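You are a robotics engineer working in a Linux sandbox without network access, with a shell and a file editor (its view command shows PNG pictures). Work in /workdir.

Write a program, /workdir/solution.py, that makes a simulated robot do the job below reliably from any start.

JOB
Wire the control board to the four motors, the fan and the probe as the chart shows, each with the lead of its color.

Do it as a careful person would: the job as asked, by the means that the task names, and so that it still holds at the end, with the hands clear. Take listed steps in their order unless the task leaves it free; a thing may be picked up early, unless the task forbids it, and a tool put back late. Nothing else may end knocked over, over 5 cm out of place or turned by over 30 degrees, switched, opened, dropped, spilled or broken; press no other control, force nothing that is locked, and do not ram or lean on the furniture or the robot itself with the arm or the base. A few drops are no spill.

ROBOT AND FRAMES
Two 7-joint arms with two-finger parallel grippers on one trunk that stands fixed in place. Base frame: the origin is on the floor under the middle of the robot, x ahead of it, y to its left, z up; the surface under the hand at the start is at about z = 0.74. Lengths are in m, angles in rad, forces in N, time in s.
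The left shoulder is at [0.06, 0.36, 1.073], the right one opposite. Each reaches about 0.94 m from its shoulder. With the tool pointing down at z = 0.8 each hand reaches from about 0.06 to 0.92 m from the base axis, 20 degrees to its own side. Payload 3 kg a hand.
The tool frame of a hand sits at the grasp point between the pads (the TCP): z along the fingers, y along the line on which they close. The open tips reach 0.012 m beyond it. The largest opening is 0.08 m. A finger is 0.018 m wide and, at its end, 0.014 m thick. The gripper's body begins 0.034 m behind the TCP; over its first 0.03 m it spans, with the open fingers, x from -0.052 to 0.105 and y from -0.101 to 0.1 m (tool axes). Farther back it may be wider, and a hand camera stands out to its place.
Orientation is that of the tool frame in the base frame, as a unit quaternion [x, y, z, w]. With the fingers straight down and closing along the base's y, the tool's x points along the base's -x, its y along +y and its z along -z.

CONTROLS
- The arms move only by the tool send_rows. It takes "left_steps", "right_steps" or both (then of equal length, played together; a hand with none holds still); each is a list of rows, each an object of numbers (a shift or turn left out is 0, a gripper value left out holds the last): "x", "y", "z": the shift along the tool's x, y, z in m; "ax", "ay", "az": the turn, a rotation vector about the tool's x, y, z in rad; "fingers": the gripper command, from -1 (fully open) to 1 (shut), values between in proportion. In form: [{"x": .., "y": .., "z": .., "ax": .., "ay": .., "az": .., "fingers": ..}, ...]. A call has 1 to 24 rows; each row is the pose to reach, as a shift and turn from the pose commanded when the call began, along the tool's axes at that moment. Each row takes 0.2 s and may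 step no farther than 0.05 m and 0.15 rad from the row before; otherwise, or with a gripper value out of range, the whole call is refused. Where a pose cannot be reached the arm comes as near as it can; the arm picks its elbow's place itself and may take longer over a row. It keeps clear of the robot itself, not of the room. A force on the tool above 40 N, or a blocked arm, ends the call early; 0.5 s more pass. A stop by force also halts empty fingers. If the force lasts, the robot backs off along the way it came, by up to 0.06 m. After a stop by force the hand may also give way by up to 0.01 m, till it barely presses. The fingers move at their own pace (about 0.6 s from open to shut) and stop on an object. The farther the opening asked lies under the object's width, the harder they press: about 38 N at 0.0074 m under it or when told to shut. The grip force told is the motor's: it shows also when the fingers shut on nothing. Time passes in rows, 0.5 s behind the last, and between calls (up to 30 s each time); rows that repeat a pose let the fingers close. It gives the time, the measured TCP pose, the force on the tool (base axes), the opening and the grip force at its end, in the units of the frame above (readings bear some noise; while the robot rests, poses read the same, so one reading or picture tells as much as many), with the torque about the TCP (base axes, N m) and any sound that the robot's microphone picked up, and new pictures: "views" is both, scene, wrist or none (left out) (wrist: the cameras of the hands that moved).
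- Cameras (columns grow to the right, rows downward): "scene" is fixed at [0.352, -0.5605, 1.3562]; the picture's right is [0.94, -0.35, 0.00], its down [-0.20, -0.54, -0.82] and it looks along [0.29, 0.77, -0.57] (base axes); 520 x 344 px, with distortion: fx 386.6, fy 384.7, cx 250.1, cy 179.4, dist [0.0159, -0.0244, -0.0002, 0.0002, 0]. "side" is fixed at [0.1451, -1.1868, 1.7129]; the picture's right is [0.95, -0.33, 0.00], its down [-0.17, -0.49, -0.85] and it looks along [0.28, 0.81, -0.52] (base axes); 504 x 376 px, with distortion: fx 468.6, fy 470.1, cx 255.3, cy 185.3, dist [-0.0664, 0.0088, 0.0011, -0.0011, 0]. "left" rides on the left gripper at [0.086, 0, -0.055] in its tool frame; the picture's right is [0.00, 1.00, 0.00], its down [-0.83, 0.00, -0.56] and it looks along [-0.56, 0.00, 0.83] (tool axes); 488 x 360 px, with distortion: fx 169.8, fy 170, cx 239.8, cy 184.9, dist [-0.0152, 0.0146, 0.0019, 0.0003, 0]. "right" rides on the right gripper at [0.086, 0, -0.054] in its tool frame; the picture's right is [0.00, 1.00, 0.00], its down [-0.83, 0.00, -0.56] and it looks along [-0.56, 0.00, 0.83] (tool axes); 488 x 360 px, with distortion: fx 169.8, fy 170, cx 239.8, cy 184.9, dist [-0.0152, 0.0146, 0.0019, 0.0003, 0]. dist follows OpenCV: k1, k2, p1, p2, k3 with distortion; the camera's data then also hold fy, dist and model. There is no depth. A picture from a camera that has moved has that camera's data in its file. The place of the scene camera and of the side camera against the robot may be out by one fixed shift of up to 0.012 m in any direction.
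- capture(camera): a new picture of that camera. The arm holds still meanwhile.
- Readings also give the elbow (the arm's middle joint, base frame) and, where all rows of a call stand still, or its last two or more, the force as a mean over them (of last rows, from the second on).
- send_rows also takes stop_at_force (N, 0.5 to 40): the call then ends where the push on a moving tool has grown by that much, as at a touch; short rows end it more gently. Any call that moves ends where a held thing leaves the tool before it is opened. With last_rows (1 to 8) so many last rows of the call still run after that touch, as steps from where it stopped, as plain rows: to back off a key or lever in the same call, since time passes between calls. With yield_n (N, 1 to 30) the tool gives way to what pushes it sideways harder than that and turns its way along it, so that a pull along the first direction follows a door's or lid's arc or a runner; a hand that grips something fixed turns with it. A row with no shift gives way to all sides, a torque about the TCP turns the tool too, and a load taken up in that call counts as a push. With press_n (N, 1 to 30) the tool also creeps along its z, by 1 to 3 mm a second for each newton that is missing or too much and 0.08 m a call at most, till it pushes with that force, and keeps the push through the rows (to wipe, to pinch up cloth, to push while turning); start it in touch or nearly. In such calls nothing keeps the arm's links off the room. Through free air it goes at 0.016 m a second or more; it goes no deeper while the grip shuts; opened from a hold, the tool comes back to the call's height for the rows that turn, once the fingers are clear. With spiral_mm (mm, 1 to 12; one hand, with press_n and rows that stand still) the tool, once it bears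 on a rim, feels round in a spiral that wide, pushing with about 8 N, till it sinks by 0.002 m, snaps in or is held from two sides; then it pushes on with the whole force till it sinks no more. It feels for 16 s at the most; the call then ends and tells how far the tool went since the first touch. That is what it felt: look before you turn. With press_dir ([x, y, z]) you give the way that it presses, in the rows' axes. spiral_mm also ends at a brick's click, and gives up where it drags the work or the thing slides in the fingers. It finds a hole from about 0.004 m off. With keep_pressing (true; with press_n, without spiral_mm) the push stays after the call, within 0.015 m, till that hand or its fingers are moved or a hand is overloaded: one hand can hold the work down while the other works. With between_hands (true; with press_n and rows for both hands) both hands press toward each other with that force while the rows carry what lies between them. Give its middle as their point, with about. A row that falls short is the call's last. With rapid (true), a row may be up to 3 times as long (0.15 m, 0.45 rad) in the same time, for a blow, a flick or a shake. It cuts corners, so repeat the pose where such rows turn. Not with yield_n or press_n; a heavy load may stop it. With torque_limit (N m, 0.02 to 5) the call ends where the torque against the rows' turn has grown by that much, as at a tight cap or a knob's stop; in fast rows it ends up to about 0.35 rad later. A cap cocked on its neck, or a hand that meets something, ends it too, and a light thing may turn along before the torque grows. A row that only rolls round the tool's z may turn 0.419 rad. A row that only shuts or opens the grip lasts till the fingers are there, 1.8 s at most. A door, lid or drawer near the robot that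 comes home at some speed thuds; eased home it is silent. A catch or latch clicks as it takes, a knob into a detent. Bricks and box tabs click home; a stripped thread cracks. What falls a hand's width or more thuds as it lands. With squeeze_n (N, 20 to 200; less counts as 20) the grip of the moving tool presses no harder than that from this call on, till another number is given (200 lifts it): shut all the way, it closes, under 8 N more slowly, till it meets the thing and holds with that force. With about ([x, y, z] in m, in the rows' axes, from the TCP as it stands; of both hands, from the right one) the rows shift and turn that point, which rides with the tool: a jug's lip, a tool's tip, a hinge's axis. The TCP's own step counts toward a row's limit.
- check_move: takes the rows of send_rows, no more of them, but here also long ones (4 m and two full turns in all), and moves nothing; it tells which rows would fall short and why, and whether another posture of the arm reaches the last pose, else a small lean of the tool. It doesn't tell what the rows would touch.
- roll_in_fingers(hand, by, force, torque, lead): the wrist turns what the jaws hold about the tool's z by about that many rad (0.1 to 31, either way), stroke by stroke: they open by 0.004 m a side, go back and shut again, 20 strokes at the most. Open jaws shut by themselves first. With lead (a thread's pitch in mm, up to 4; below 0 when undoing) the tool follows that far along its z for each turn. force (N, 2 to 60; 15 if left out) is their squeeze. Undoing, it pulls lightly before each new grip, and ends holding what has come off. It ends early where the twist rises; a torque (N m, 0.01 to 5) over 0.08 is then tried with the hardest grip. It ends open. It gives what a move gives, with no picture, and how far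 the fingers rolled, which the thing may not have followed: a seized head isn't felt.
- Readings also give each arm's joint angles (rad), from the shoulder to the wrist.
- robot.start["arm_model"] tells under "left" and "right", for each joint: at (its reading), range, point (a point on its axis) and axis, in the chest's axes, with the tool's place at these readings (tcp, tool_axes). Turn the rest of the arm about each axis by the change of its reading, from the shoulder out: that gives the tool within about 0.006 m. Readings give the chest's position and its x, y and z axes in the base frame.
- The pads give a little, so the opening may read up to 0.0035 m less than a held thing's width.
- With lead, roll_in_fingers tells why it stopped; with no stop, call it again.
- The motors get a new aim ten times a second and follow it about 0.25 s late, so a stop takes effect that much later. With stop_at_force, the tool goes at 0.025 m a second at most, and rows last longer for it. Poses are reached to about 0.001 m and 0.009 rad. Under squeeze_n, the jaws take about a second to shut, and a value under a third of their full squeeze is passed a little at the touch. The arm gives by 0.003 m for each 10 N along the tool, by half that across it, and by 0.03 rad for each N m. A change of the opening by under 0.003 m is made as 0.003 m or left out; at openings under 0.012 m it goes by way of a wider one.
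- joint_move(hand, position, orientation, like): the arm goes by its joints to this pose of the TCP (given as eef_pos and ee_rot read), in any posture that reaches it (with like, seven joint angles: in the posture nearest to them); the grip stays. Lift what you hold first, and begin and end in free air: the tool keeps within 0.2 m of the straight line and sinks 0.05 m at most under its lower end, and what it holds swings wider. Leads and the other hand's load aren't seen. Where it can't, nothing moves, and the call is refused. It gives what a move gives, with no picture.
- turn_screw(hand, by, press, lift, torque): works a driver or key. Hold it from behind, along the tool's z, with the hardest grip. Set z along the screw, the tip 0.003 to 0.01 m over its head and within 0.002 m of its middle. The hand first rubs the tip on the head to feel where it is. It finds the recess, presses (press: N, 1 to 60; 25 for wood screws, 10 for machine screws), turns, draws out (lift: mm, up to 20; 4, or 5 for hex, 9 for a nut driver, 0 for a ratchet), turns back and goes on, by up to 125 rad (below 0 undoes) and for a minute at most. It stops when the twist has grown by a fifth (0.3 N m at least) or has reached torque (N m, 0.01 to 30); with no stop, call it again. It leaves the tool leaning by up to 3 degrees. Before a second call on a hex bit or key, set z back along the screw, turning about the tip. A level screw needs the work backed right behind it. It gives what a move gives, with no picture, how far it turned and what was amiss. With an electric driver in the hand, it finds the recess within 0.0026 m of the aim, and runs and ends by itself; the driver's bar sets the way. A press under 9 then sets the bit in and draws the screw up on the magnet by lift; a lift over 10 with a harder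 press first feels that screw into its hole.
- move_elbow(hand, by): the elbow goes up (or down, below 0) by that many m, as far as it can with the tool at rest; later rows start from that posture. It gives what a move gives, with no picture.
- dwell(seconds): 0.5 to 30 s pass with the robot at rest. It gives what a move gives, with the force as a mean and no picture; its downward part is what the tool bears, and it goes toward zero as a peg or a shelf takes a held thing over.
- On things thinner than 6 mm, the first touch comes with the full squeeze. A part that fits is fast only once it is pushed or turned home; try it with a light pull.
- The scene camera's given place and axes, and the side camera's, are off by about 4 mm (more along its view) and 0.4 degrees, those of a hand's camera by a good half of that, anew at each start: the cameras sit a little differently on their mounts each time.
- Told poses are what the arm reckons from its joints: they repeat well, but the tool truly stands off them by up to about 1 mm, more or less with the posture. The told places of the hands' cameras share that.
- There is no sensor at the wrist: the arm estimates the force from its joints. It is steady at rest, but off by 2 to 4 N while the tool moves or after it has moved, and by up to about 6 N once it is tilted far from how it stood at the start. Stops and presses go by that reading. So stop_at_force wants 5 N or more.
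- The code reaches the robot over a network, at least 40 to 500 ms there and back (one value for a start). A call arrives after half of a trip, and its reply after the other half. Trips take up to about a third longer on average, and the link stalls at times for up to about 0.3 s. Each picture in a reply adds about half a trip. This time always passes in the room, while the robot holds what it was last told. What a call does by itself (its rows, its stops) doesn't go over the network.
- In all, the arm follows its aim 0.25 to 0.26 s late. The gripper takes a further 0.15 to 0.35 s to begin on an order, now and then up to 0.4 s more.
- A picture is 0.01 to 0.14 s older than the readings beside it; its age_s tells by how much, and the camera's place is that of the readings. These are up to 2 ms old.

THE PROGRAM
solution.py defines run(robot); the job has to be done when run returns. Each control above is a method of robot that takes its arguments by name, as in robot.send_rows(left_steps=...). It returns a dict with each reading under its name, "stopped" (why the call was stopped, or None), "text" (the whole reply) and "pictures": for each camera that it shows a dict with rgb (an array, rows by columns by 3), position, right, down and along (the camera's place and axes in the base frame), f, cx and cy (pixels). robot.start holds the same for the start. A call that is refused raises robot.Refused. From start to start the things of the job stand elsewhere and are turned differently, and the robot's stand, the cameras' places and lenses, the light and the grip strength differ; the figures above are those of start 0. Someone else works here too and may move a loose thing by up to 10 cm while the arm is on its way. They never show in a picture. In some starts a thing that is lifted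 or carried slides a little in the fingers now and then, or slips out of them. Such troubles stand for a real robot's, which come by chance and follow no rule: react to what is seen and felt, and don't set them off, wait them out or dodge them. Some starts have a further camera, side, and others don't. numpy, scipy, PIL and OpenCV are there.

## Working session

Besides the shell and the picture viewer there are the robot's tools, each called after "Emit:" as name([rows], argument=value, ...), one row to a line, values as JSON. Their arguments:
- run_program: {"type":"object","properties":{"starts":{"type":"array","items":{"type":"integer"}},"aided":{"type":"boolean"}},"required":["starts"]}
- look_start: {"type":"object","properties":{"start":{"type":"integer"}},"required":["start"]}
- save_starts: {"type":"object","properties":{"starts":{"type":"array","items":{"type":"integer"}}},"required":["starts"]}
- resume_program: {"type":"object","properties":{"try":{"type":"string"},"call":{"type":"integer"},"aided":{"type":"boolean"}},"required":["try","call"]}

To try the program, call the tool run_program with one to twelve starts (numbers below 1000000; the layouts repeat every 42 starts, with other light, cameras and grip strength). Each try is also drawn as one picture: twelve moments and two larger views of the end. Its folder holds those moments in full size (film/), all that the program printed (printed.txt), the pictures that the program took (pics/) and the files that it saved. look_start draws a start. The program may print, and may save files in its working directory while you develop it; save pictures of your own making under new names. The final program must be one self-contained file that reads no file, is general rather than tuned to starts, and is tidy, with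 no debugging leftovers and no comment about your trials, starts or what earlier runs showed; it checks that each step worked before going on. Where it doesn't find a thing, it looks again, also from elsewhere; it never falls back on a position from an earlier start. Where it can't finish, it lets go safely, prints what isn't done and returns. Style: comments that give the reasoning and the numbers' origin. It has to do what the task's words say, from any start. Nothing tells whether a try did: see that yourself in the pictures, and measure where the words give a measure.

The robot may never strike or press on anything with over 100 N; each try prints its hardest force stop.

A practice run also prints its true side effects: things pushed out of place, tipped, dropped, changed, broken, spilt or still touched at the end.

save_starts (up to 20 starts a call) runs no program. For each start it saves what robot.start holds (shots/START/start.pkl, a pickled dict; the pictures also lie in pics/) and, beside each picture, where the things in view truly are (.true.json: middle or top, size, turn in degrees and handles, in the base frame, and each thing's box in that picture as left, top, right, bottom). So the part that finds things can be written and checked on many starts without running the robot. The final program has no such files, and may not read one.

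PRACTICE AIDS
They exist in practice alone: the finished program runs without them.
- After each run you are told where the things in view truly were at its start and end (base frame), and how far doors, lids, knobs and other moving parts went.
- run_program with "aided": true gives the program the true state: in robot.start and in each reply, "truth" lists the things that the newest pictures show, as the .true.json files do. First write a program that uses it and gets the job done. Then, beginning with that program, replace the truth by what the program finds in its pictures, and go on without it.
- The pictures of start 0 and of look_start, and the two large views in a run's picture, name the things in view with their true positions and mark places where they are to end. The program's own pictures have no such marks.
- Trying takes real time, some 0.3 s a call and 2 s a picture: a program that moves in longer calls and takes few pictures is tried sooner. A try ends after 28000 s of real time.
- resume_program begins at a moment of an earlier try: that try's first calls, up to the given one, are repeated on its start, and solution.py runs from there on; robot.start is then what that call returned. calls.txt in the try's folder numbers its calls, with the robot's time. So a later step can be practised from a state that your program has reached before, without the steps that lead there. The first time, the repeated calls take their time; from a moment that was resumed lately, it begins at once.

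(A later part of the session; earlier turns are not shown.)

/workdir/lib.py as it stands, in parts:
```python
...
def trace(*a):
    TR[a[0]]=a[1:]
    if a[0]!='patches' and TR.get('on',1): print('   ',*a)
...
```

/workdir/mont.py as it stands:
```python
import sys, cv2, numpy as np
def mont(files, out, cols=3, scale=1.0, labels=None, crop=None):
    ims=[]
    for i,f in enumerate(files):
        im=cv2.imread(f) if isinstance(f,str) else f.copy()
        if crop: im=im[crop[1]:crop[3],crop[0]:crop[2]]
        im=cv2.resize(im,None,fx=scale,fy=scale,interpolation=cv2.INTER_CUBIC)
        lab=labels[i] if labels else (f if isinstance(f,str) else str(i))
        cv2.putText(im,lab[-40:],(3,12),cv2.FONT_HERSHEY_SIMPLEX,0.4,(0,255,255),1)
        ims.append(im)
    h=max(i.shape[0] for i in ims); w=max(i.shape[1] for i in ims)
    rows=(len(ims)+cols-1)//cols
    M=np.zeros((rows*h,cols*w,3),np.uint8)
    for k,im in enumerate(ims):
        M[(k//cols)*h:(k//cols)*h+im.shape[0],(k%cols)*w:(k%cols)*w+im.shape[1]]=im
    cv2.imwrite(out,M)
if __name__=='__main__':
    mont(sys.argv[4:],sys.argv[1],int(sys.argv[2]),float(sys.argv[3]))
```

Emit:
run_program(starts=[37,38,39,56,73,78,1001,2023,3047,5040,77785,123456])

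```text
start 37: the program ran to its end; ended at 550 s after 228 calls; force stops 1, the hardest at 40 N; side effects: none; picture: runs/018_start37/film.png
truly, at the start (base frame, m): red lead middle [0.542, 0.421, 0.745]; red plug middle [0.641, 0.336, 0.747], turned -114.0 degrees; red plug middle [0.665, 0.391, 0.747], turned -114.0 degrees; yellow lead middle [0.458, 0.437, 0.742]; yellow plug middle [0.588, 0.426, 0.747], turned -81.0 degrees; yellow plug middle [0.579, 0.485, 0.747], turned -81.0 degrees; green lead middle [0.561, 0.249, 0.743]; green plug middle [0.659, 0.163, 0.747], turned -118.0 degrees; green plug middle [0.687, 0.216, 0.747], turned -118.0 degrees; blue lead middle [0.569, 0.085, 0.743]; blue plug middle [0.696, 0.06, 0.747], turned -114.0 degrees; blue plug middle [0.671, 0.005, 0.747], turned -114.0 degrees; orange lead middle [0.502, -0.178, 0.743]; orange plug middle [0.631, -0.191, 0.747], turned -109.0 degrees; orange plug middle [0.611, -0.248, 0.747], turned -109.0 degrees; white lead middle [0.58, -0.114, 0.743]
truly, at the end (base frame, m): red lead middle [0.635, 0.315, 0.753]; red plug middle [0.749, 0.22, 0.77], turned -90.0 degrees; red plug middle [0.749, 0.445, 0.77], turned -89.0 degrees; yellow lead middle [0.627, 0.29, 0.754]; yellow plug middle [0.749, 0.184, 0.77], turned -90.0 degrees; yellow plug middle [0.749, 0.375, 0.77], turned -90.0 degrees; green lead middle [0.625, 0.224, 0.752]; green plug middle [0.749, 0.148, 0.77], turned -90.0 degrees; green plug middle [0.749, 0.305, 0.77], turned -90.0 degrees; blue lead middle [0.625, 0.03, 0.751]; blue plug middle [0.749, 0.112, 0.769], turned -90.0 degrees; blue plug middle [0.749, -0.045, 0.77], turned -90.0 degrees; orange lead middle [0.628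, -0.017, 0.755]; orange plug middle [0.749, 0.076, 0.77], turned -90.0 degrees; orange plug middle [0.749, -0.115, 0.77], turned -90.0 degrees; white lead middle [0.634, -0.055, 0.754]

start 38: the program ran to its end; ended at 991 s after 394 calls; force stops 0; side effects: none; picture: runs/018_start38/film.png
truly, at the start (base frame, m): red lead middle [0.631, 0.398, 0.743]; red plug middle [0.755, 0.359, 0.747], turned -94.0 degrees; red plug middle [0.759, 0.419, 0.747], turned -94.0 degrees; yellow lead middle [0.631, 0.656, 0.743]; yellow plug middle [0.712, 0.555, 0.747], turned -128.0 degrees; yellow plug middle [0.749, 0.602, 0.747], turned -128.0 degrees; green lead middle [0.562, 0.139, 0.744]; green plug middle [0.69, 0.104, 0.747], turned -91.0 degrees; green plug middle [0.686, 0.174, 0.747], turned -89.0 degrees; blue lead middle [0.626, 0.163, 0.743]; blue plug middle [0.753, 0.187, 0.747], turned -92.0 degrees; blue plug middle [0.751, 0.127, 0.747], turned -92.0 degrees; orange lead middle [0.638, -0.202, 0.743]; orange plug middle [0.727, -0.108, 0.747], turned -56.0 degrees; orange plug middle [0.76, -0.158, 0.747], turned -56.0 degrees; white lead middle [0.625, -0.041, 0.743]
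truly, at the end (base frame, m): red lead middle [0.681, 0.381, 0.752]; red plug middle [0.799, 0.27, 0.77], turned -90.0 degrees; red plug middle [0.799, 0.495, 0.77], turned -90.0 degrees; yellow lead middle [0.677, 0.326, 0.755]; yellow plug middle [0.799, 0.234, 0.77], turned -90.0 degrees; yellow plug middle [0.799, 0.425, 0.77], turned -90.0 degrees; green lead middle [0.677, 0.266, 0.753]; green plug middle [0.799, 0.198, 0.77], turned -90.0 degrees; green plug middle [0.799, 0.355, 0.77], turned -89.0 degrees; blue lead middle [0.681, 0.11, 0.753]; blue plug middle [0.799, 0.162, 0.77], turned -90.0 degrees; blue plug middle [0.799, 0.005, 0.77], turned -90.0 degrees; orange lead middle [0.681, 0.013, 0.754]; orange plug middle [0.799, 0.126, 0.77], turned -89.0 degrees; orange plug middle [0.799, -0.065, 0.77], turned -90.0 degrees; white lead middle [0.683, -0.015, 0.751]

start 39: the program ran to its end; ended at 707 s after 277 calls; force stops 0; side effects: none; picture: runs/018_start39/film.png
truly, at the start (base frame, m): red lead middle [0.578, 0.319, 0.743]; red plug middle [0.71, 0.35, 0.747], turned -68.0 degrees; red plug middle [0.674, 0.396, 0.747], turned -66.0 degrees; yellow lead middle [0.548, 0.608, 0.743]; yellow plug middle [0.65, 0.529, 0.747], turned -114.0 degrees; yellow plug middle [0.675, 0.583, 0.747], turned -114.0 degrees; green lead middle [0.595, 0.281, 0.744]; green plug middle [0.717, 0.238, 0.747], turned -96.0 degrees; green plug middle [0.725, 0.298, 0.747], turned -97.0 degrees; blue lead middle [0.512, 0.183, 0.744]; blue plug middle [0.641, 0.176, 0.747], turned -107.0 degrees; blue plug middle [0.624, 0.119, 0.747], turned -107.0 degrees; orange lead middle [0.573, -0.244, 0.743]; orange plug middle [0.681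, -0.171, 0.747], turned -69.0 degrees; orange plug middle [0.702, -0.227, 0.747], turned -69.0 degrees; white lead middle [0.575, 0.073, 0.743]
truly, at the end (base frame, m): red lead middle [0.631, 0.38, 0.752]; red plug middle [0.749, 0.27, 0.77], turned -91.0 degrees; red plug middle [0.749, 0.495, 0.77], turned -90.0 degrees; yellow lead middle [0.627, 0.326, 0.755]; yellow plug middle [0.749, 0.234, 0.77], turned -90.0 degrees; yellow plug middle [0.749, 0.425, 0.77], turned -90.0 degrees; green lead middle [0.625, 0.273, 0.753]; green plug middle [0.749, 0.198, 0.77], turned -90.0 degrees; green plug middle [0.749, 0.355, 0.77], turned -90.0 degrees; blue lead middle [0.625, 0.079, 0.752]; blue plug middle [0.749, 0.162, 0.77], turned -89.0 degrees; blue plug middle [0.749, 0.005, 0.769], turned -90.0 degrees; orange lead middle [0.627, 0.036, 0.754]; orange plug middle [0.749, 0.126, 0.77], turned -90.0 degrees; orange plug middle [0.749, -0.065, 0.77], turned -90.0 degrees; white lead middle [0.631, -0.016, 0.752]

start 56: the program ran to its end; ended at 536 s after 202 calls; force stops 0; side effects: none; picture: runs/018_start56/film.png
truly, at the start (base frame, m): red lead middle [0.535, 0.284, 0.744]; red plug middle [0.657, 0.33, 0.747], turned -58.0 degrees; red plug middle [0.623, 0.379, 0.747], turned -57.0 degrees; yellow lead middle [0.468, 0.464, 0.742]; yellow plug middle [0.596, 0.487, 0.747], turned -66.0 degrees; yellow plug middle [0.572, 0.542, 0.747], turned -66.0 degrees; green lead middle [0.504, 0.204, 0.743]; green plug middle [0.628, 0.168, 0.747], turned -93.0 degrees; green plug middle [0.632, 0.227, 0.747], turned -91.0 degrees; blue lead middle [0.554, 0.035, 0.743]; blue plug middle [0.665, 0.102, 0.747], turned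 -72.0 degrees; blue plug middle [0.683, 0.045, 0.747], turned -72.0 degrees; orange lead middle [0.484, -0.115, 0.743]; orange plug middle [0.611, -0.129, 0.747], turned -107.0 degrees; orange plug middle [0.595, -0.185, 0.747], turned -110.0 degrees; white lead middle [0.491, -0.035, 0.745]
truly, at the end (base frame, m): red lead middle [0.631, 0.38, 0.754]; red plug middle [0.749, 0.27, 0.77], turned -90.0 degrees; red plug middle [0.749, 0.495, 0.77], turned -90.0 degrees; yellow lead middle [0.627, 0.326, 0.755]; yellow plug middle [0.749, 0.234, 0.77], turned -90.0 degrees; yellow plug middle [0.749, 0.425, 0.77], turned -90.0 degrees; green lead middle [0.626, 0.281, 0.752]; green plug middle [0.749, 0.198, 0.77], turned -90.0 degrees; green plug middle [0.749, 0.355, 0.77], turned -90.0 degrees; blue lead middle [0.626, 0.079, 0.752]; blue plug middle [0.749, 0.162, 0.77], turned -90.0 degrees; blue plug middle [0.749, 0.005, 0.77], turned -90.0 degrees; orange lead middle [0.628, 0.019, 0.754]; orange plug middle [0.749, 0.126, 0.77], turned -90.0 degrees; orange plug middle [0.749, -0.065, 0.77], turned -90.0 degrees; white lead middle [0.635, -0.006, 0.754]

start 73: the program ran to its end; ended at 677 s after 276 calls; force stops 0; side effects: none; picture: runs/018_start73/film.png
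truly, at the start (base frame, m): red lead middle [0.498, 0.356, 0.743]; red plug middle [0.625, 0.333, 0.747], turned -87.0 degrees; red plug middle [0.622, 0.393, 0.747], turned -87.0 degrees; yellow lead middle [0.569, 0.561, 0.743]; yellow plug middle [0.682, 0.497, 0.747], turned -106.0 degrees; yellow plug middle [0.698, 0.555, 0.747], turned -106.0 degrees; green lead middle [0.553, 0.267, 0.743]; green plug middle [0.655, 0.221, 0.747], turned -123.0 degrees; green plug middle [0.688, 0.271, 0.747], turned -123.0 degrees; blue lead middle [0.556, 0.089, 0.743]; blue plug middle [0.661, 0.131, 0.747], turned -60.0 degrees; blue plug middle [0.691, 0.079, 0.747], turned -60.0 degrees; orange lead middle [0.601, -0.294, 0.743]; orange plug middle [0.691, -0.2, 0.747], turned -57.0 degrees; orange plug middle [0.724, -0.25, 0.747], turned -57.0 degrees; white lead middle [0.491, 0.085, 0.743]
truly, at the end (base frame, m): red lead middle [0.635, 0.368, 0.754]; red plug middle [0.749, 0.27, 0.77], turned -90.0 degrees; red plug middle [0.746, 0.494, 0.769], turned -87.0 degrees; yellow lead middle [0.629, 0.345, 0.755]; yellow plug middle [0.749, 0.234, 0.77], turned -90.0 degrees; yellow plug middle [0.749, 0.425, 0.77], turned -90.0 degrees; green lead middle [0.633, 0.246, 0.751]; green plug middle [0.749, 0.198, 0.77], turned -90.0 degrees; green plug middle [0.749, 0.355, 0.77], turned -90.0 degrees; blue lead middle [0.634, 0.115, 0.754]; blue plug middle [0.749, 0.162, 0.77], turned -90.0 degrees; blue plug middle [0.749, 0.005, 0.77], turned -90.0 degrees; orange lead middle [0.627, 0.033, 0.755]; orange plug middle [0.749, 0.126, 0.77], turned -90.0 degrees; orange plug middle [0.749, -0.065, 0.77], turned -90.0 degrees; white lead middle [0.632, -0.018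, 0.752]

start 78: the program ran to its end; ended at 786 s after 311 calls; force stops 0; side effects: none; picture: runs/018_start78/film.png
truly, at the start (base frame, m): red lead middle [0.539, 0.266, 0.743]; red plug middle [0.662, 0.303, 0.747], turned -62.0 degrees; red plug middle [0.636, 0.356, 0.747], turned -59.0 degrees; yellow lead middle [0.57, 0.532, 0.743]; yellow plug middle [0.691, 0.484, 0.747], turned -98.0 degrees; yellow plug middle [0.699, 0.543, 0.747], turned -98.0 degrees; green lead middle [0.615, 0.192, 0.744]; green plug middle [0.734, 0.14, 0.747], turned -101.0 degrees; green plug middle [0.745, 0.198, 0.747], turned -96.0 degrees; blue lead middle [0.636, 0.066, 0.743]; blue plug middle [0.765, 0.075, 0.747], turned -99.0 degrees; blue plug middle [0.755, 0.016, 0.747], turned -99.0 degrees; orange lead middle [0.607, -0.206, 0.743]; orange plug middle [0.73, -0.165, 0.747], turned -85.0 degrees; orange plug middle [0.735, -0.225, 0.747], turned -85.0 degrees; white lead middle [0.514, -0.075, 0.742]
truly, at the end (base frame, m): red lead middle [0.68, 0.341, 0.752]; red plug middle [0.799, 0.221, 0.77], turned -93.0 degrees; red plug middle [0.799, 0.445, 0.77], turned -90.0 degrees; yellow lead middle [0.677, 0.276, 0.755]; yellow plug middle [0.799, 0.184, 0.77], turned -90.0 degrees; yellow plug middle [0.799, 0.375, 0.77], turned -90.0 degrees; green lead middle [0.675, 0.224, 0.753]; green plug middle [0.799, 0.148, 0.77], turned -90.0 degrees; green plug middle [0.799, 0.305, 0.77], turned -90.0 degrees; blue lead middle [0.676, 0.037, 0.752]; blue plug middle [0.799, 0.112, 0.77], turned -90.0 degrees; blue plug middle [0.799, -0.045, 0.77], turned -90.0 degrees; orange lead middle [0.679, -0.035, 0.754]; orange plug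 middle [0.799, 0.076, 0.77], turned -90.0 degrees; orange plug middle [0.799, -0.115, 0.769], turned -90.0 degrees; white lead middle [0.684, -0.055, 0.752]

start 1001: the program ran to its end; ended at 654 s after 248 calls; force stops 0; side effects: none; picture: runs/018_start1001/film.png
truly, at the start (base frame, m): red lead middle [0.537, 0.383, 0.743]; red plug middle [0.644, 0.315, 0.747], turned -108.0 degrees; red plug middle [0.67, 0.37, 0.747], turned -108.0 degrees; yellow lead middle [0.53, 0.416, 0.744]; yellow plug middle [0.658, 0.439, 0.747], turned -70.0 degrees; yellow plug middle [0.633, 0.497, 0.747], turned -66.0 degrees; green lead middle [0.583, 0.214, 0.743]; green plug middle [0.713, 0.206, 0.747], turned -80.0 degrees; green plug middle [0.703, 0.265, 0.747], turned -80.0 degrees; blue lead middle [0.596, 0.078, 0.743]; blue plug middle [0.725, 0.072, 0.747], turned -106.0 degrees; blue plug middle [0.709, 0.014, 0.747], turned -106.0 degrees; orange lead middle [0.514, -0.185, 0.742]; orange plug middle [0.641, -0.159, 0.747], turned -92.0 degrees; orange plug middle [0.639, -0.219, 0.747], turned -92.0 degrees; white lead middle [0.649, -0.093, 0.743]
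truly, at the end (base frame, m): red lead middle [0.682, 0.323, 0.752]; red plug middle [0.799, 0.22, 0.77], turned -90.0 degrees; red plug middle [0.799, 0.445, 0.77], turned -90.0 degrees; yellow lead middle [0.677, 0.283, 0.755]; yellow plug middle [0.799, 0.184, 0.77], turned -90.0 degrees; yellow plug middle [0.799, 0.375, 0.77], turned -90.0 degrees; green lead middle [0.676, 0.232, 0.753]; green plug middle [0.799, 0.148, 0.77], turned -91.0 degrees; green plug middle [0.799, 0.305, 0.77], turned -90.0 degrees; blue lead middle [0.676, 0.037, 0.752]; blue plug middle [0.799, 0.112, 0.77], turned -90.0 degrees; blue plug middle [0.799, -0.045, 0.77], turned -90.0 degrees; orange lead middle [0.678, -0.029, 0.754]; orange plug middle [0.799, 0.076, 0.77], turned -90.0 degrees; orange plug middle [0.799, -0.115, 0.77], turned -90.0 degrees; white lead middle [0.685, -0.053, 0.753]

start 2023: the program ran to its end; ended at 586 s after 240 calls; force stops 0; side effects: none; picture: runs/018_start2023/film.png
truly, at the start (base frame, m): red lead middle [0.508, 0.295, 0.741]; red plug middle [0.623, 0.272, 0.747], turned -86.0 degrees; red plug middle [0.645, 0.319, 0.747], turned -86.0 degrees; yellow lead middle [0.578, 0.47, 0.743]; yellow plug middle [0.704, 0.498, 0.747], turned -64.0 degrees; yellow plug middle [0.678, 0.552, 0.747], turned -64.0 degrees; green lead middle [0.587, 0.197, 0.743]; green plug middle [0.717, 0.196, 0.747], turned -80.0 degrees; green plug middle [0.702, 0.255, 0.747], turned -78.0 degrees; blue lead middle [0.591, 0.083, 0.743]; blue plug middle [0.743, 0.106, 0.747], turned -91.0 degrees; blue plug middle [0.687, 0.054, 0.747], turned -82.0 degrees; orange lead middle [0.615, -0.141, 0.743]; orange plug middle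 [0.744, -0.135, 0.747], turned -101.0 degrees; orange plug middle [0.733, -0.194, 0.747], turned -101.0 degrees; white lead middle [0.588, -0.012, 0.744]
truly, at the end (base frame, m): red lead middle [0.681, 0.382, 0.752]; red plug middle [0.799, 0.27, 0.77], turned -90.0 degrees; red plug middle [0.799, 0.495, 0.77], turned -90.0 degrees; yellow lead middle [0.677, 0.326, 0.755]; yellow plug middle [0.799, 0.234, 0.77], turned -90.0 degrees; yellow plug middle [0.799, 0.425, 0.77], turned -90.0 degrees; green lead middle [0.675, 0.273, 0.752]; green plug middle [0.799, 0.198, 0.77], turned -90.0 degrees; green plug middle [0.799, 0.355, 0.77], turned -90.0 degrees; blue lead middle [0.676, 0.079, 0.751]; blue plug middle [0.799, 0.162, 0.77], turned -90.0 degrees; blue plug middle [0.799, 0.005, 0.77], turned -90.0 degrees; orange lead middle [0.68, 0.011, 0.757]; orange plug middle [0.799, 0.126, 0.77], turned -90.0 degrees; orange plug middle [0.799, -0.065, 0.77], turned -90.0 degrees; white lead middle [0.683, -0.014, 0.76]

start 3047: the program ran to its end; ended at 691 s after 287 calls; force stops 0; side effects: none; picture: runs/018_start3047/film.png
truly, at the start (base frame, m): red lead middle [0.528, 0.329, 0.743]; red plug middle [0.656, 0.305, 0.747], turned -87.0 degrees; red plug middle [0.653, 0.365, 0.747], turned -87.0 degrees; yellow lead middle [0.632, 0.546, 0.743]; yellow plug middle [0.759, 0.516, 0.747], turned -90.0 degrees; yellow plug middle [0.759, 0.576, 0.747], turned -90.0 degrees; green lead middle [0.579, 0.127, 0.743]; green plug middle [0.712, 0.133, 0.747], turned -65.0 degrees; green plug middle [0.687, 0.187, 0.747], turned -65.0 degrees; blue lead middle [0.596, 0.02, 0.744]; blue plug middle [0.723, 0.052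, 0.747], turned -93.0 degrees; blue plug middle [0.72, -0.008, 0.747], turned -93.0 degrees; orange lead middle [0.505, -0.099, 0.743]; orange plug middle [0.635, -0.092, 0.747], turned -100.0 degrees; orange plug middle [0.624, -0.151, 0.747], turned -100.0 degrees; white lead middle [0.488, 0.032, 0.743]
truly, at the end (base frame, m): red lead middle [0.632, 0.33, 0.753]; red plug middle [0.749, 0.22, 0.77], turned -90.0 degrees; red plug middle [0.749, 0.445, 0.77], turned -90.0 degrees; yellow lead middle [0.629, 0.318, 0.75]; yellow plug middle [0.749, 0.184, 0.77], turned -90.0 degrees; yellow plug middle [0.708, 0.498, 0.747], turned -33.0 degrees; green lead middle [0.625, 0.235, 0.753]; green plug middle [0.749, 0.148, 0.77], turned -90.0 degrees; green plug middle [0.749, 0.305, 0.77], turned -90.0 degrees; blue lead middle [0.626, 0.022, 0.752]; blue plug middle [0.749, 0.112, 0.77], turned -89.0 degrees; blue plug middle [0.749, -0.045, 0.77], turned -90.0 degrees; orange lead middle [0.627, -0.027, 0.754]; orange plug middle [0.749, 0.076, 0.77], turned -90.0 degrees; orange plug middle [0.749, -0.115, 0.77], turned -90.0 degrees; white lead middle [0.636, -0.05, 0.754]

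start 5040: the program ran to its end; ended at 604 s after 252 calls; force stops 0; side effects: none; picture: runs/018_start5040/film.png
truly, at the start (base frame, m): red lead middle [0.51, 0.367, 0.743]; red plug middle [0.639, 0.369, 0.747], turned -76.0 degrees; red plug middle [0.625, 0.427, 0.747], turned -76.0 degrees; yellow lead middle [0.472, 0.539, 0.742]; yellow plug middle [0.594, 0.495, 0.747], turned -96.0 degrees; yellow plug middle [0.6, 0.555, 0.747], turned -96.0 degrees; green lead middle [0.516, 0.151, 0.743]; green plug middle [0.641, 0.186, 0.747], turned -61.0 degrees; green plug middle [0.612, 0.239, 0.747], turned -61.0 degrees; blue lead middle [0.582, 0.196, 0.748]; blue plug middle [0.702, 0.161, 0.747], turned -114.0 degrees; blue plug middle [0.677, 0.106, 0.747], turned -114.0 degrees; orange lead middle [0.544, -0.172, 0.743]; orange plug middle [0.666, -0.129, 0.747], turned -84.0 degrees; orange plug middle [0.672, -0.189, 0.747], turned -84.0 degrees; white lead middle [0.479, 0.049, 0.744]
truly, at the end (base frame, m): red lead middle [0.631, 0.386, 0.752]; red plug middle [0.749, 0.27, 0.77], turned -90.0 degrees; red plug middle [0.749, 0.495, 0.77], turned -90.0 degrees; yellow lead middle [0.627, 0.326, 0.755]; yellow plug middle [0.749, 0.234, 0.77], turned -90.0 degrees; yellow plug middle [0.749, 0.425, 0.77], turned -90.0 degrees; green lead middle [0.625, 0.273, 0.753]; green plug middle [0.749, 0.198, 0.77], turned -90.0 degrees; green plug middle [0.749, 0.355, 0.77], turned -90.0 degrees; blue lead middle [0.627, 0.093, 0.756]; blue plug middle [0.749, 0.162, 0.77], turned -90.0 degrees; blue plug middle [0.749, 0.005, 0.77], turned -90.0 degrees; orange lead middle [0.627, 0.033, 0.755]; orange plug middle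 [0.749, 0.126, 0.77], turned -90.0 degrees; orange plug middle [0.749, -0.065, 0.77], turned -90.0 degrees; white lead middle [0.631, -0.02, 0.752]

start 77785: the program ran to its end; ended at 537 s after 221 calls; force stops 0; side effects: none; picture: runs/018_start77785/film.png
truly, at the start (base frame, m): red lead middle [0.601, 0.488, 0.743]; red plug middle [0.714, 0.425, 0.747], turned -106.0 degrees; red plug middle [0.731, 0.483, 0.747], turned -106.0 degrees; yellow lead middle [0.554, 0.671, 0.743]; yellow plug middle [0.631, 0.566, 0.747], turned -130.0 degrees; yellow plug middle [0.67, 0.612, 0.747], turned -130.0 degrees; green lead middle [0.614, 0.335, 0.743]; green plug middle [0.736, 0.291, 0.747], turned -96.0 degrees; green plug middle [0.743, 0.351, 0.747], turned -96.0 degrees; blue lead middle [0.604, 0.2, 0.743]; blue plug middle [0.733, 0.213, 0.747], turned -97.0 degrees; blue plug middle [0.725, 0.154, 0.747], turned -98.0 degrees; orange lead middle [0.584, -0.138, 0.743]; orange plug middle [0.696, -0.073, 0.747], turned -73.0 degrees; orange plug middle [0.713, -0.13, 0.747], turned -73.0 degrees; white lead middle [0.542, 0.046, 0.743]
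truly, at the end (base frame, m): red lead middle [0.681, 0.434, 0.753]; red plug middle [0.799, 0.32, 0.77], turned -90.0 degrees; red plug middle [0.799, 0.545, 0.77], turned -90.0 degrees; yellow lead middle [0.677, 0.377, 0.755]; yellow plug middle [0.799, 0.284, 0.77], turned -90.0 degrees; yellow plug middle [0.799, 0.475, 0.77], turned -90.0 degrees; green lead middle [0.676, 0.325, 0.752]; green plug middle [0.799, 0.248, 0.77], turned -90.0 degrees; green plug middle [0.799, 0.405, 0.77], turned -90.0 degrees; blue lead middle [0.677, 0.15, 0.753]; blue plug middle [0.799, 0.212, 0.77], turned -90.0 degrees; blue plug middle [0.799, 0.055, 0.77], turned -90.0 degrees; orange lead middle [0.68, 0.062, 0.756]; orange plug middle [0.799, 0.176, 0.77], turned -90.0 degrees; orange plug middle [0.799, -0.015, 0.77], turned -90.0 degrees; white lead middle [0.684, 0.047, 0.754]

start 123456: the program ran to its end; ended at 677 s after 283 calls; force stops 0; side effects: none; picture: runs/018_start123456/film.png
truly, at the start (base frame, m): red lead middle [0.62, 0.397, 0.743]; red plug middle [0.749, 0.392, 0.747], turned -79.0 degrees; red plug middle [0.738, 0.451, 0.747], turned -79.0 degrees; yellow lead middle [0.621, 0.629, 0.743]; yellow plug middle [0.739, 0.575, 0.747], turned -101.0 degrees; yellow plug middle [0.751, 0.633, 0.747], turned -101.0 degrees; green lead middle [0.63, 0.276, 0.743]; green plug middle [0.759, 0.292, 0.747], turned -69.0 degrees; green plug middle [0.738, 0.348, 0.747], turned -69.0 degrees; blue lead middle [0.58, 0.109, 0.743]; blue plug middle [0.674, 0.198, 0.747], turned -60.0 degrees; blue plug middle [0.704, 0.146, 0.747], turned -60.0 degrees; orange lead middle [0.608, -0.029, 0.744]; orange plug middle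 [0.728, -0.076, 0.747], turned -123.0 degrees; orange plug middle [0.695, -0.126, 0.747], turned -123.0 degrees; white lead middle [0.551, -0.023, 0.744]
truly, at the end (base frame, m): red lead middle [0.681, 0.429, 0.752]; red plug middle [0.799, 0.32, 0.77], turned -90.0 degrees; red plug middle [0.799, 0.545, 0.77], turned -90.0 degrees; yellow lead middle [0.677, 0.376, 0.755]; yellow plug middle [0.799, 0.284, 0.77], turned -90.0 degrees; yellow plug middle [0.799, 0.475, 0.77], turned -90.0 degrees; green lead middle [0.675, 0.33, 0.753]; green plug middle [0.799, 0.248, 0.77], turned -90.0 degrees; green plug middle [0.799, 0.405, 0.77], turned -90.0 degrees; blue lead middle [0.675, 0.139, 0.752]; blue plug middle [0.799, 0.212, 0.77], turned -90.0 degrees; blue plug middle [0.799, 0.055, 0.77], turned -90.0 degrees; orange lead middle [0.68, 0.061, 0.754]; orange plug middle [0.799, 0.176, 0.77], turned -89.0 degrees; orange plug middle [0.799, -0.015, 0.77], turned -90.0 degrees; white lead middle [0.683, 0.038, 0.753]
```

```bash
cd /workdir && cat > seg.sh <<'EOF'
# seg.sh RUN_START from to : part of a trace
r=${1%_*}; s=${1#*_}; echo "== $1"
awk -v a=$2 -v b=$3 '{n=substr($1,2)+0; if($1 ~ /^\[/ && n>=a && n<=b) print}' runs/$(printf %03d $r)_start$s/trace.txt | sed 's/stopped in row [0-9]* ([a-z]* hand): the force on the tool changed by as much as was asked.*/STOP/' | cut -c1-${W:-230}
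EOF
cat > trb.sh <<'EOF'
# trb.sh RUN : troubles of a run
for d in runs/$(printf %03d $1)_*; do echo $d $(grep RESULT $d/trace.txt) $(grep -E "CHECK .* white" $d/trace.txt | sed 's/.*white \[ *\([-0-9.]*\).*\] /\1@/'); grep -E "Trying|Not done|PRESS|Traceback|thud|pop|push 28|above 40|blocked|left the|slid|slip" $d/trace.txt | cut -c1-200; done
EOF
bash trb.sh 18; grep -E "CHECK 0.32|PRESS" runs/018_start73/trace.txt; grep -n "CONNECT red 0.3" runs/018_start73/trace.txt
```

```text
runs/018_start1001 [248] RESULT 12 15 653.6 -0.1@0.74 -0.7@0.67
[196] Trying again: another cord is caught between the fingers.
runs/018_start123456 [283] RESULT 12 16 676.8 0.5@0.68 -0.1@0.87
[254] push 28 False [-1.8 -0.3  2.9]
[261] Trying again: the plug does not go in.
runs/018_start2023 [240] RESULT 12 14 586.0 0.3@0.67 -0.7@0.84
runs/018_start3047 [287] RESULT 11 20 690.8 0.3@0.52 -0.1@0.56
[227] Trying again: the fingers came down on something.
[235] Trying again: the fingers came down on something.
[243] Trying again: the fingers came down on something.
[252] Trying again: the fingers came down on something.
[260] Trying again: the fingers came down on something.
[269] Trying again: the fingers came down on something.
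[277] Trying again: the fingers came down on something.
[287] Not done: the yellow lead is not in device Y.
runs/018_start37 [228] RESULT 12 13 549.9 0.5@0.74 -0.9@0.72
runs/018_start38 [394] RESULT 12 23 990.6 0.4@0.7 -1.6@0.73
[283] push 28 False [-5.1  2.9 -1. ]
[290] Trying again: the plug does not go in.
[354] Trying again: the fingers came down on something.
runs/018_start39 [277] RESULT 12 16 706.4 -1.1@0.71 0.5@0.55 -0.5@0.79 -0.8@0.48
[93] push 28 True [-0.1  1.  -0.7]
runs/018_start5040 [252] RESULT 12 15 603.9 0.4@0.84 -0.4@0.56
[120] Trying again: the plug has slid in the fingers.
runs/018_start56 [202] RESULT 12 12 535.6 0.4@0.87 0.6@0.61
runs/018_start73 [276] RESULT 12 16 677.4 -0.2@0.64 0.3@0.84
[167] Trying again: the plug did not get to its socket.
runs/018_start77785 [221] RESULT 12 13 537.3 -0.2@0.52 0.6@0.87
runs/018_start78 [311] RESULT 12 19 785.6 -1.5@0.66 0.8@0.81
[63] Trying again: the fingers came down on something.
[171] Trying again: the fingers came down on something.
[211] Trying again: the fingers shut on nothing.
[274] CHECK 0.32 red [-2.  -0.4 -1.4] 1.0
41:[57] CONNECT red 0.32 left
```

```bash
cd /workdir && bash seg.sh 18_73 57 75; bash seg.sh 18_73 155 168; bash seg.sh 18_3047 205 252; grep -v "changed by as much" runs/018_start37/trace.txt | grep -i "stopped" | cut -c1-400; grep -h "push .* True" runs/01[0178]_*/trace.txt | grep -v "push 28" | sed 's/.*push \([0-9]*\) True \[ *\([-0-9.]*\).*/\1 \2/' | awk '{printf "%s %.0f\n",$1,$2}' | sort -n -k1,1 -k2,2 | uniq -c
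```

```text
== 18_73
[57] scan [('red', -138, 215, 33, 92), ('orange', -72, -383, 34, 81), ('orange', -40, -434, 31, 75), ('yellow', -66, 374, -15, 76), ('yellow', -82, 317, -18, 73), ('blue', -104, -52, 30, 90), ('blue', -74, -104, 26, 89), ('white',
[57] CONNECT red 0.32 left
[60] lying red [-136.9  214.   -23.4] [28.6 -1.8 -0.7] 0.95 0.98
[60] grip True 0.0
[63] gap 0.0151
[66] held [ 0.4 -0.   0.6] [0.1 1.7] 0.94 socket [-0.   0.  -0.6] 0.85
[68]      left [-9.9  0.1  0.5] [-1.2, -0.1, 0.5] 0.0151 ['heard: snap', "STOP
[68] push 16 True [10.1  0.1  0.5]
[71] scan [('orange', -42, -433, 30, 83), ('orange', -74, -382, 37, 79), ('yellow', -66, 374, -15, 76), ('yellow', -82, 317, -18, 73), ('blue', -101, -52, 30, 72), ('blue', -72, -104, 29, 67), ('white', -188, -195, -38, 100), ('wh
[71] CONNECT white -0.09 left
[74] lying white [-152.2 -144.4  -22.7] [-37.2  -1.7  -0.2] 0.96 0.96
[74] grip True 0.0
== 18_73
[156] lying yellow [-81.5 319.  -22.9] [-16.   -2.   -0.2] 0.89 0.95
[156] grip True 1.0
[159] gap 0.0157
[160]      left [ 1.8  0.1 -4.4] [4.6, -0.4, -6.8] 0.0157 ["STOP
[161]      left [  4.5 201.6  -4. ] [3.4, 3.4, -7.5] 0.0157 ["STOP
[161] put [-83.2 251.  -12. ] -17.19 0.31
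[162]      left [ 1.  43.8  2.4] [3.6, 3.4, -0.1] 0.0157 ["STOP
[165]      left [-1.1 -3.  -2.3] [0.0, -3.2, 0.3] 0.0227 []
[167] Trying again: the plug did not get to its socket.
== 18_3047
[206] lying yellow [ -4.7 385.  -23. ] [-0.3 -2.1 -0.2] 0.95 0.99
[206] grip True 0.5
[209] gap 0.0152
[213] held [ 0.6 -0.2  1.1] [-0.4  1. ] 1.0 socket [ 0.  -0.2  0.2] 0.62
[215]      left [-15.6   0.2   0.1] [1.1, 2.6, -0.1] 0.0152 ["STOP
[215] push 16 False [4.4 0.2 0.1]
[216]      left [-11.1   0.3   0.2] [-3.2, 2.8, 3.0] 0.0152 ['heard: snap', "STOP
[216] push 30 True [8.9 0.3 0.2]
[217]      left [-8.4  0.4 -0.4] [-30.5, 7.4, 10.0] 0.0152 []
[218] push 30 True [11.4  0.4 -0.6]
[222] tuck left -0.27 [ -5.8  29.5 -30.5 216.6  40.3  47.5 -68.2] [-0.   0.2 -0.5 -1.2  2.1 -3.9]
[222] scan [('yellow', -47, 360, 52, 84)] {('blue', 'white'): 8, ('white', 'orange'): 1, ('white', 'blue'): 3}
[222] CONNECT yellow 0.24 left
[225] lying yellow [-45.4 360.1 -22.9] [52.6 -2.2 -0.7] 0.93 0.97
[225] grip True 0.6
[227]      left [ 0.2  0.2 10.3] [0.7, 0.7, 5.0] 0.0232 ["STOP
[227] Trying again: the fingers came down on something.
[230] scan [('yellow', -48, 360, 52, 72)] {('blue', 'white'): 8, ('white', 'orange'): 1, ('white', 'blue'): 3}
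[230] CONNECT yellow 0.24 left
[233] lying yellow [-47.  360.5 -23.2] [53.8 -1.8 -1.2] 0.92 0.97
[233] grip True 0.6
[235]      left [ 0.3 -0.8 11. ] [0.7, 0.7, 2.0] 0.023 ["STOP
[235] Trying again: the fingers came down on something.
[238] scan [('yellow', -49, 360, 53, 76)] {('blue', 'white'): 8, ('white', 'orange'): 1, ('white', 'blue'): 3}
[238] CONNECT yellow 0.24 left
[241] lying yellow [-47.  360.2 -23. ] [53.5 -2.1 -1. ] 0.91 0.97
[241] grip True 0.6
[243]      left [ 0.5 -0.1 10.7] [0.6, 0.8, 2.9] 0.0234 ["STOP
[243] Trying again: the fingers came down on something.
[247] tuck left 0.35 [  2.1   9.6 -14.5 245.2  13.1  34.  -24.4] [ 0.1  0.7 -0.5 -2.  -2.2  1.8]
[247] scan [('yellow', -49, 360, 53, 74)] {('blue', 'white'): 8, ('white', 'orange'): 1, ('white', 'blue'): 3}
[247] CONNECT yellow 0.24 left
[250] lying yellow [-47.  360.1 -22.8] [53.8 -1.  -1.7] 0.91 0.95
[250] grip True 0.6
[252]      left [-0.6  0.4 10.3] [0.1, 2.6, -0.2] 0.0224 ["STOP
[252] Trying again: the fingers came down on something.
[203]      left [-9.8  0.2  0.3] [-5.4, 0.8, 0.8] 0.0153 ['stopped in row 8 (left hand): the force on the tool passed its limit at 40 N (the readings are from after the stop); the commanded pose is now the measured one']
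      1 16 7
     16 16 8
     70 16 9
     79 16 10
      6 16 11
      1 16 12
      5 30 7
     54 30 8
    233 30 9
    193 30 10
     20 30 11
      5 30 12
```

```bash
cd /workdir && cat sh.py; python sh.py 3 1.0 18_3047:223,224,225 18_73:154,160,170 18_73:273,274,272 ; bash seg.sh 18_37 196 206; bash seg.sh 18_73 168 215 | grep -v scan
```

```text
import sys,glob,cv2
from util import *
from mont import mont
# sh.py cols scale [crop=l,t,r,b] run_start:a-b,c ...   -> tmp/m.png
cols,sc=int(sys.argv[1]),float(sys.argv[2]); ims=[];lab=[];crop=None
for a in sys.argv[3:]:
    if a.startswith('crop='): crop=eval(a[5:]); continue
    r,ns=a.split(':'); r,s=r.split('_'); L=readlog(f'runs/{int(r):03d}_start{s}')
    for q in ns.split(','):
        lo,hi=(max(L)-int(q[1:]),max(L)) if q[0]=='e' else (int(q.split('-')[0]),int(q.split('-')[-1]))
        for n in range(lo,hi+1):
            if n in L and handpic(L[n]): c,p=handpic(L[n]); ims.append(p['rgb'][::-1,::-1,::-1].copy()); lab.append(f'{r}_{s} {n} {c[0]}')
mont(ims,'tmp/m.png',cols,sc,labels=lab,crop=crop); print(len(ims))
9
== 18_37
[199] held [-0.8 -0.3  1.3] [0.3 1.5] 1.0 socket [-0.  -0.2 -0.2] 0.55
[201]      left [-12.5   0.2  -0. ] [5.2, 0.2, -1.9] 0.0153 ['heard: snap', "STOP
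[201] push 16 True [ 7.5  0.3 -0. ]
[202]      left [-11.2   0.    0.5] [-7.2, 2.5, 0.9] 0.0153 ["STOP
[202] push 30 True [8.8 0.1 0.5]
[203]      left [-9.8  0.2  0.3] [-5.4, 0.8, 0.8] 0.0153 ['stopped in row 8 (left hand): the force on the tool passed its limit at 40 N (the readings are from after the stop); the commanded pose is now the measured one']
[203] push 30 True [10.2  0.3  0.3]
[206] scan [('orange', -153, -352, -79, 88)] {('white', 'orange'): 1, ('red', 'yellow'): 3}
== 18_73
[172] CONNECT yellow 0.054 left
[175] lying yellow [-79.5 295.1 -22.8] [-24.4  -2.3  -0. ] 0.8 0.86
[175] grip False 1.44
[178] gap 0.0022
[178] put [-104.4  256.8  -12. ] -32.95 0.31
[189] tuck left -0.28 [ 55.7  15.9 -22.3 236.1 -13.6  38.   45.7] [-0.4  0.1  0.  -4.7 -1.2  1.3]
[190] CONNECT yellow 0.054 left
[193] lying yellow [-79.6 243.2 -23.3] [-33.5  -2.3   0.7] 0.9 0.92
[193] grip True 0.0
[196] gap 0.0151
[200] held [-0.2  0.2  0.7] [0.2 1.9] 1.0 socket [-0.  0.  0.] 0.67
[202]      left [-15.1   0.1   0.1] [0.0, -1.3, 0.2] 0.0151 ["STOP
[202] push 16 False [4.9 0.1 0.1]
[203]      left [-10.5   0.1  -0.1] [-4.7, 0.9, -0.3] 0.0151 ['heard: snap', "STOP
[203] push 30 True [ 9.5  0.1 -0.1]
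[206] CONNECT yellow 0.24 left
[209] lying yellow [-59.  367.8 -22.7] [56.7 -1.   0.1] 0.91 0.96
[209] grip True 0.44
[212] gap 0.0154
[215] held [0.3 0.1 1.7] [0.1 1. ] 0.94 socket [-0.   0.  -0.2] 0.89
```

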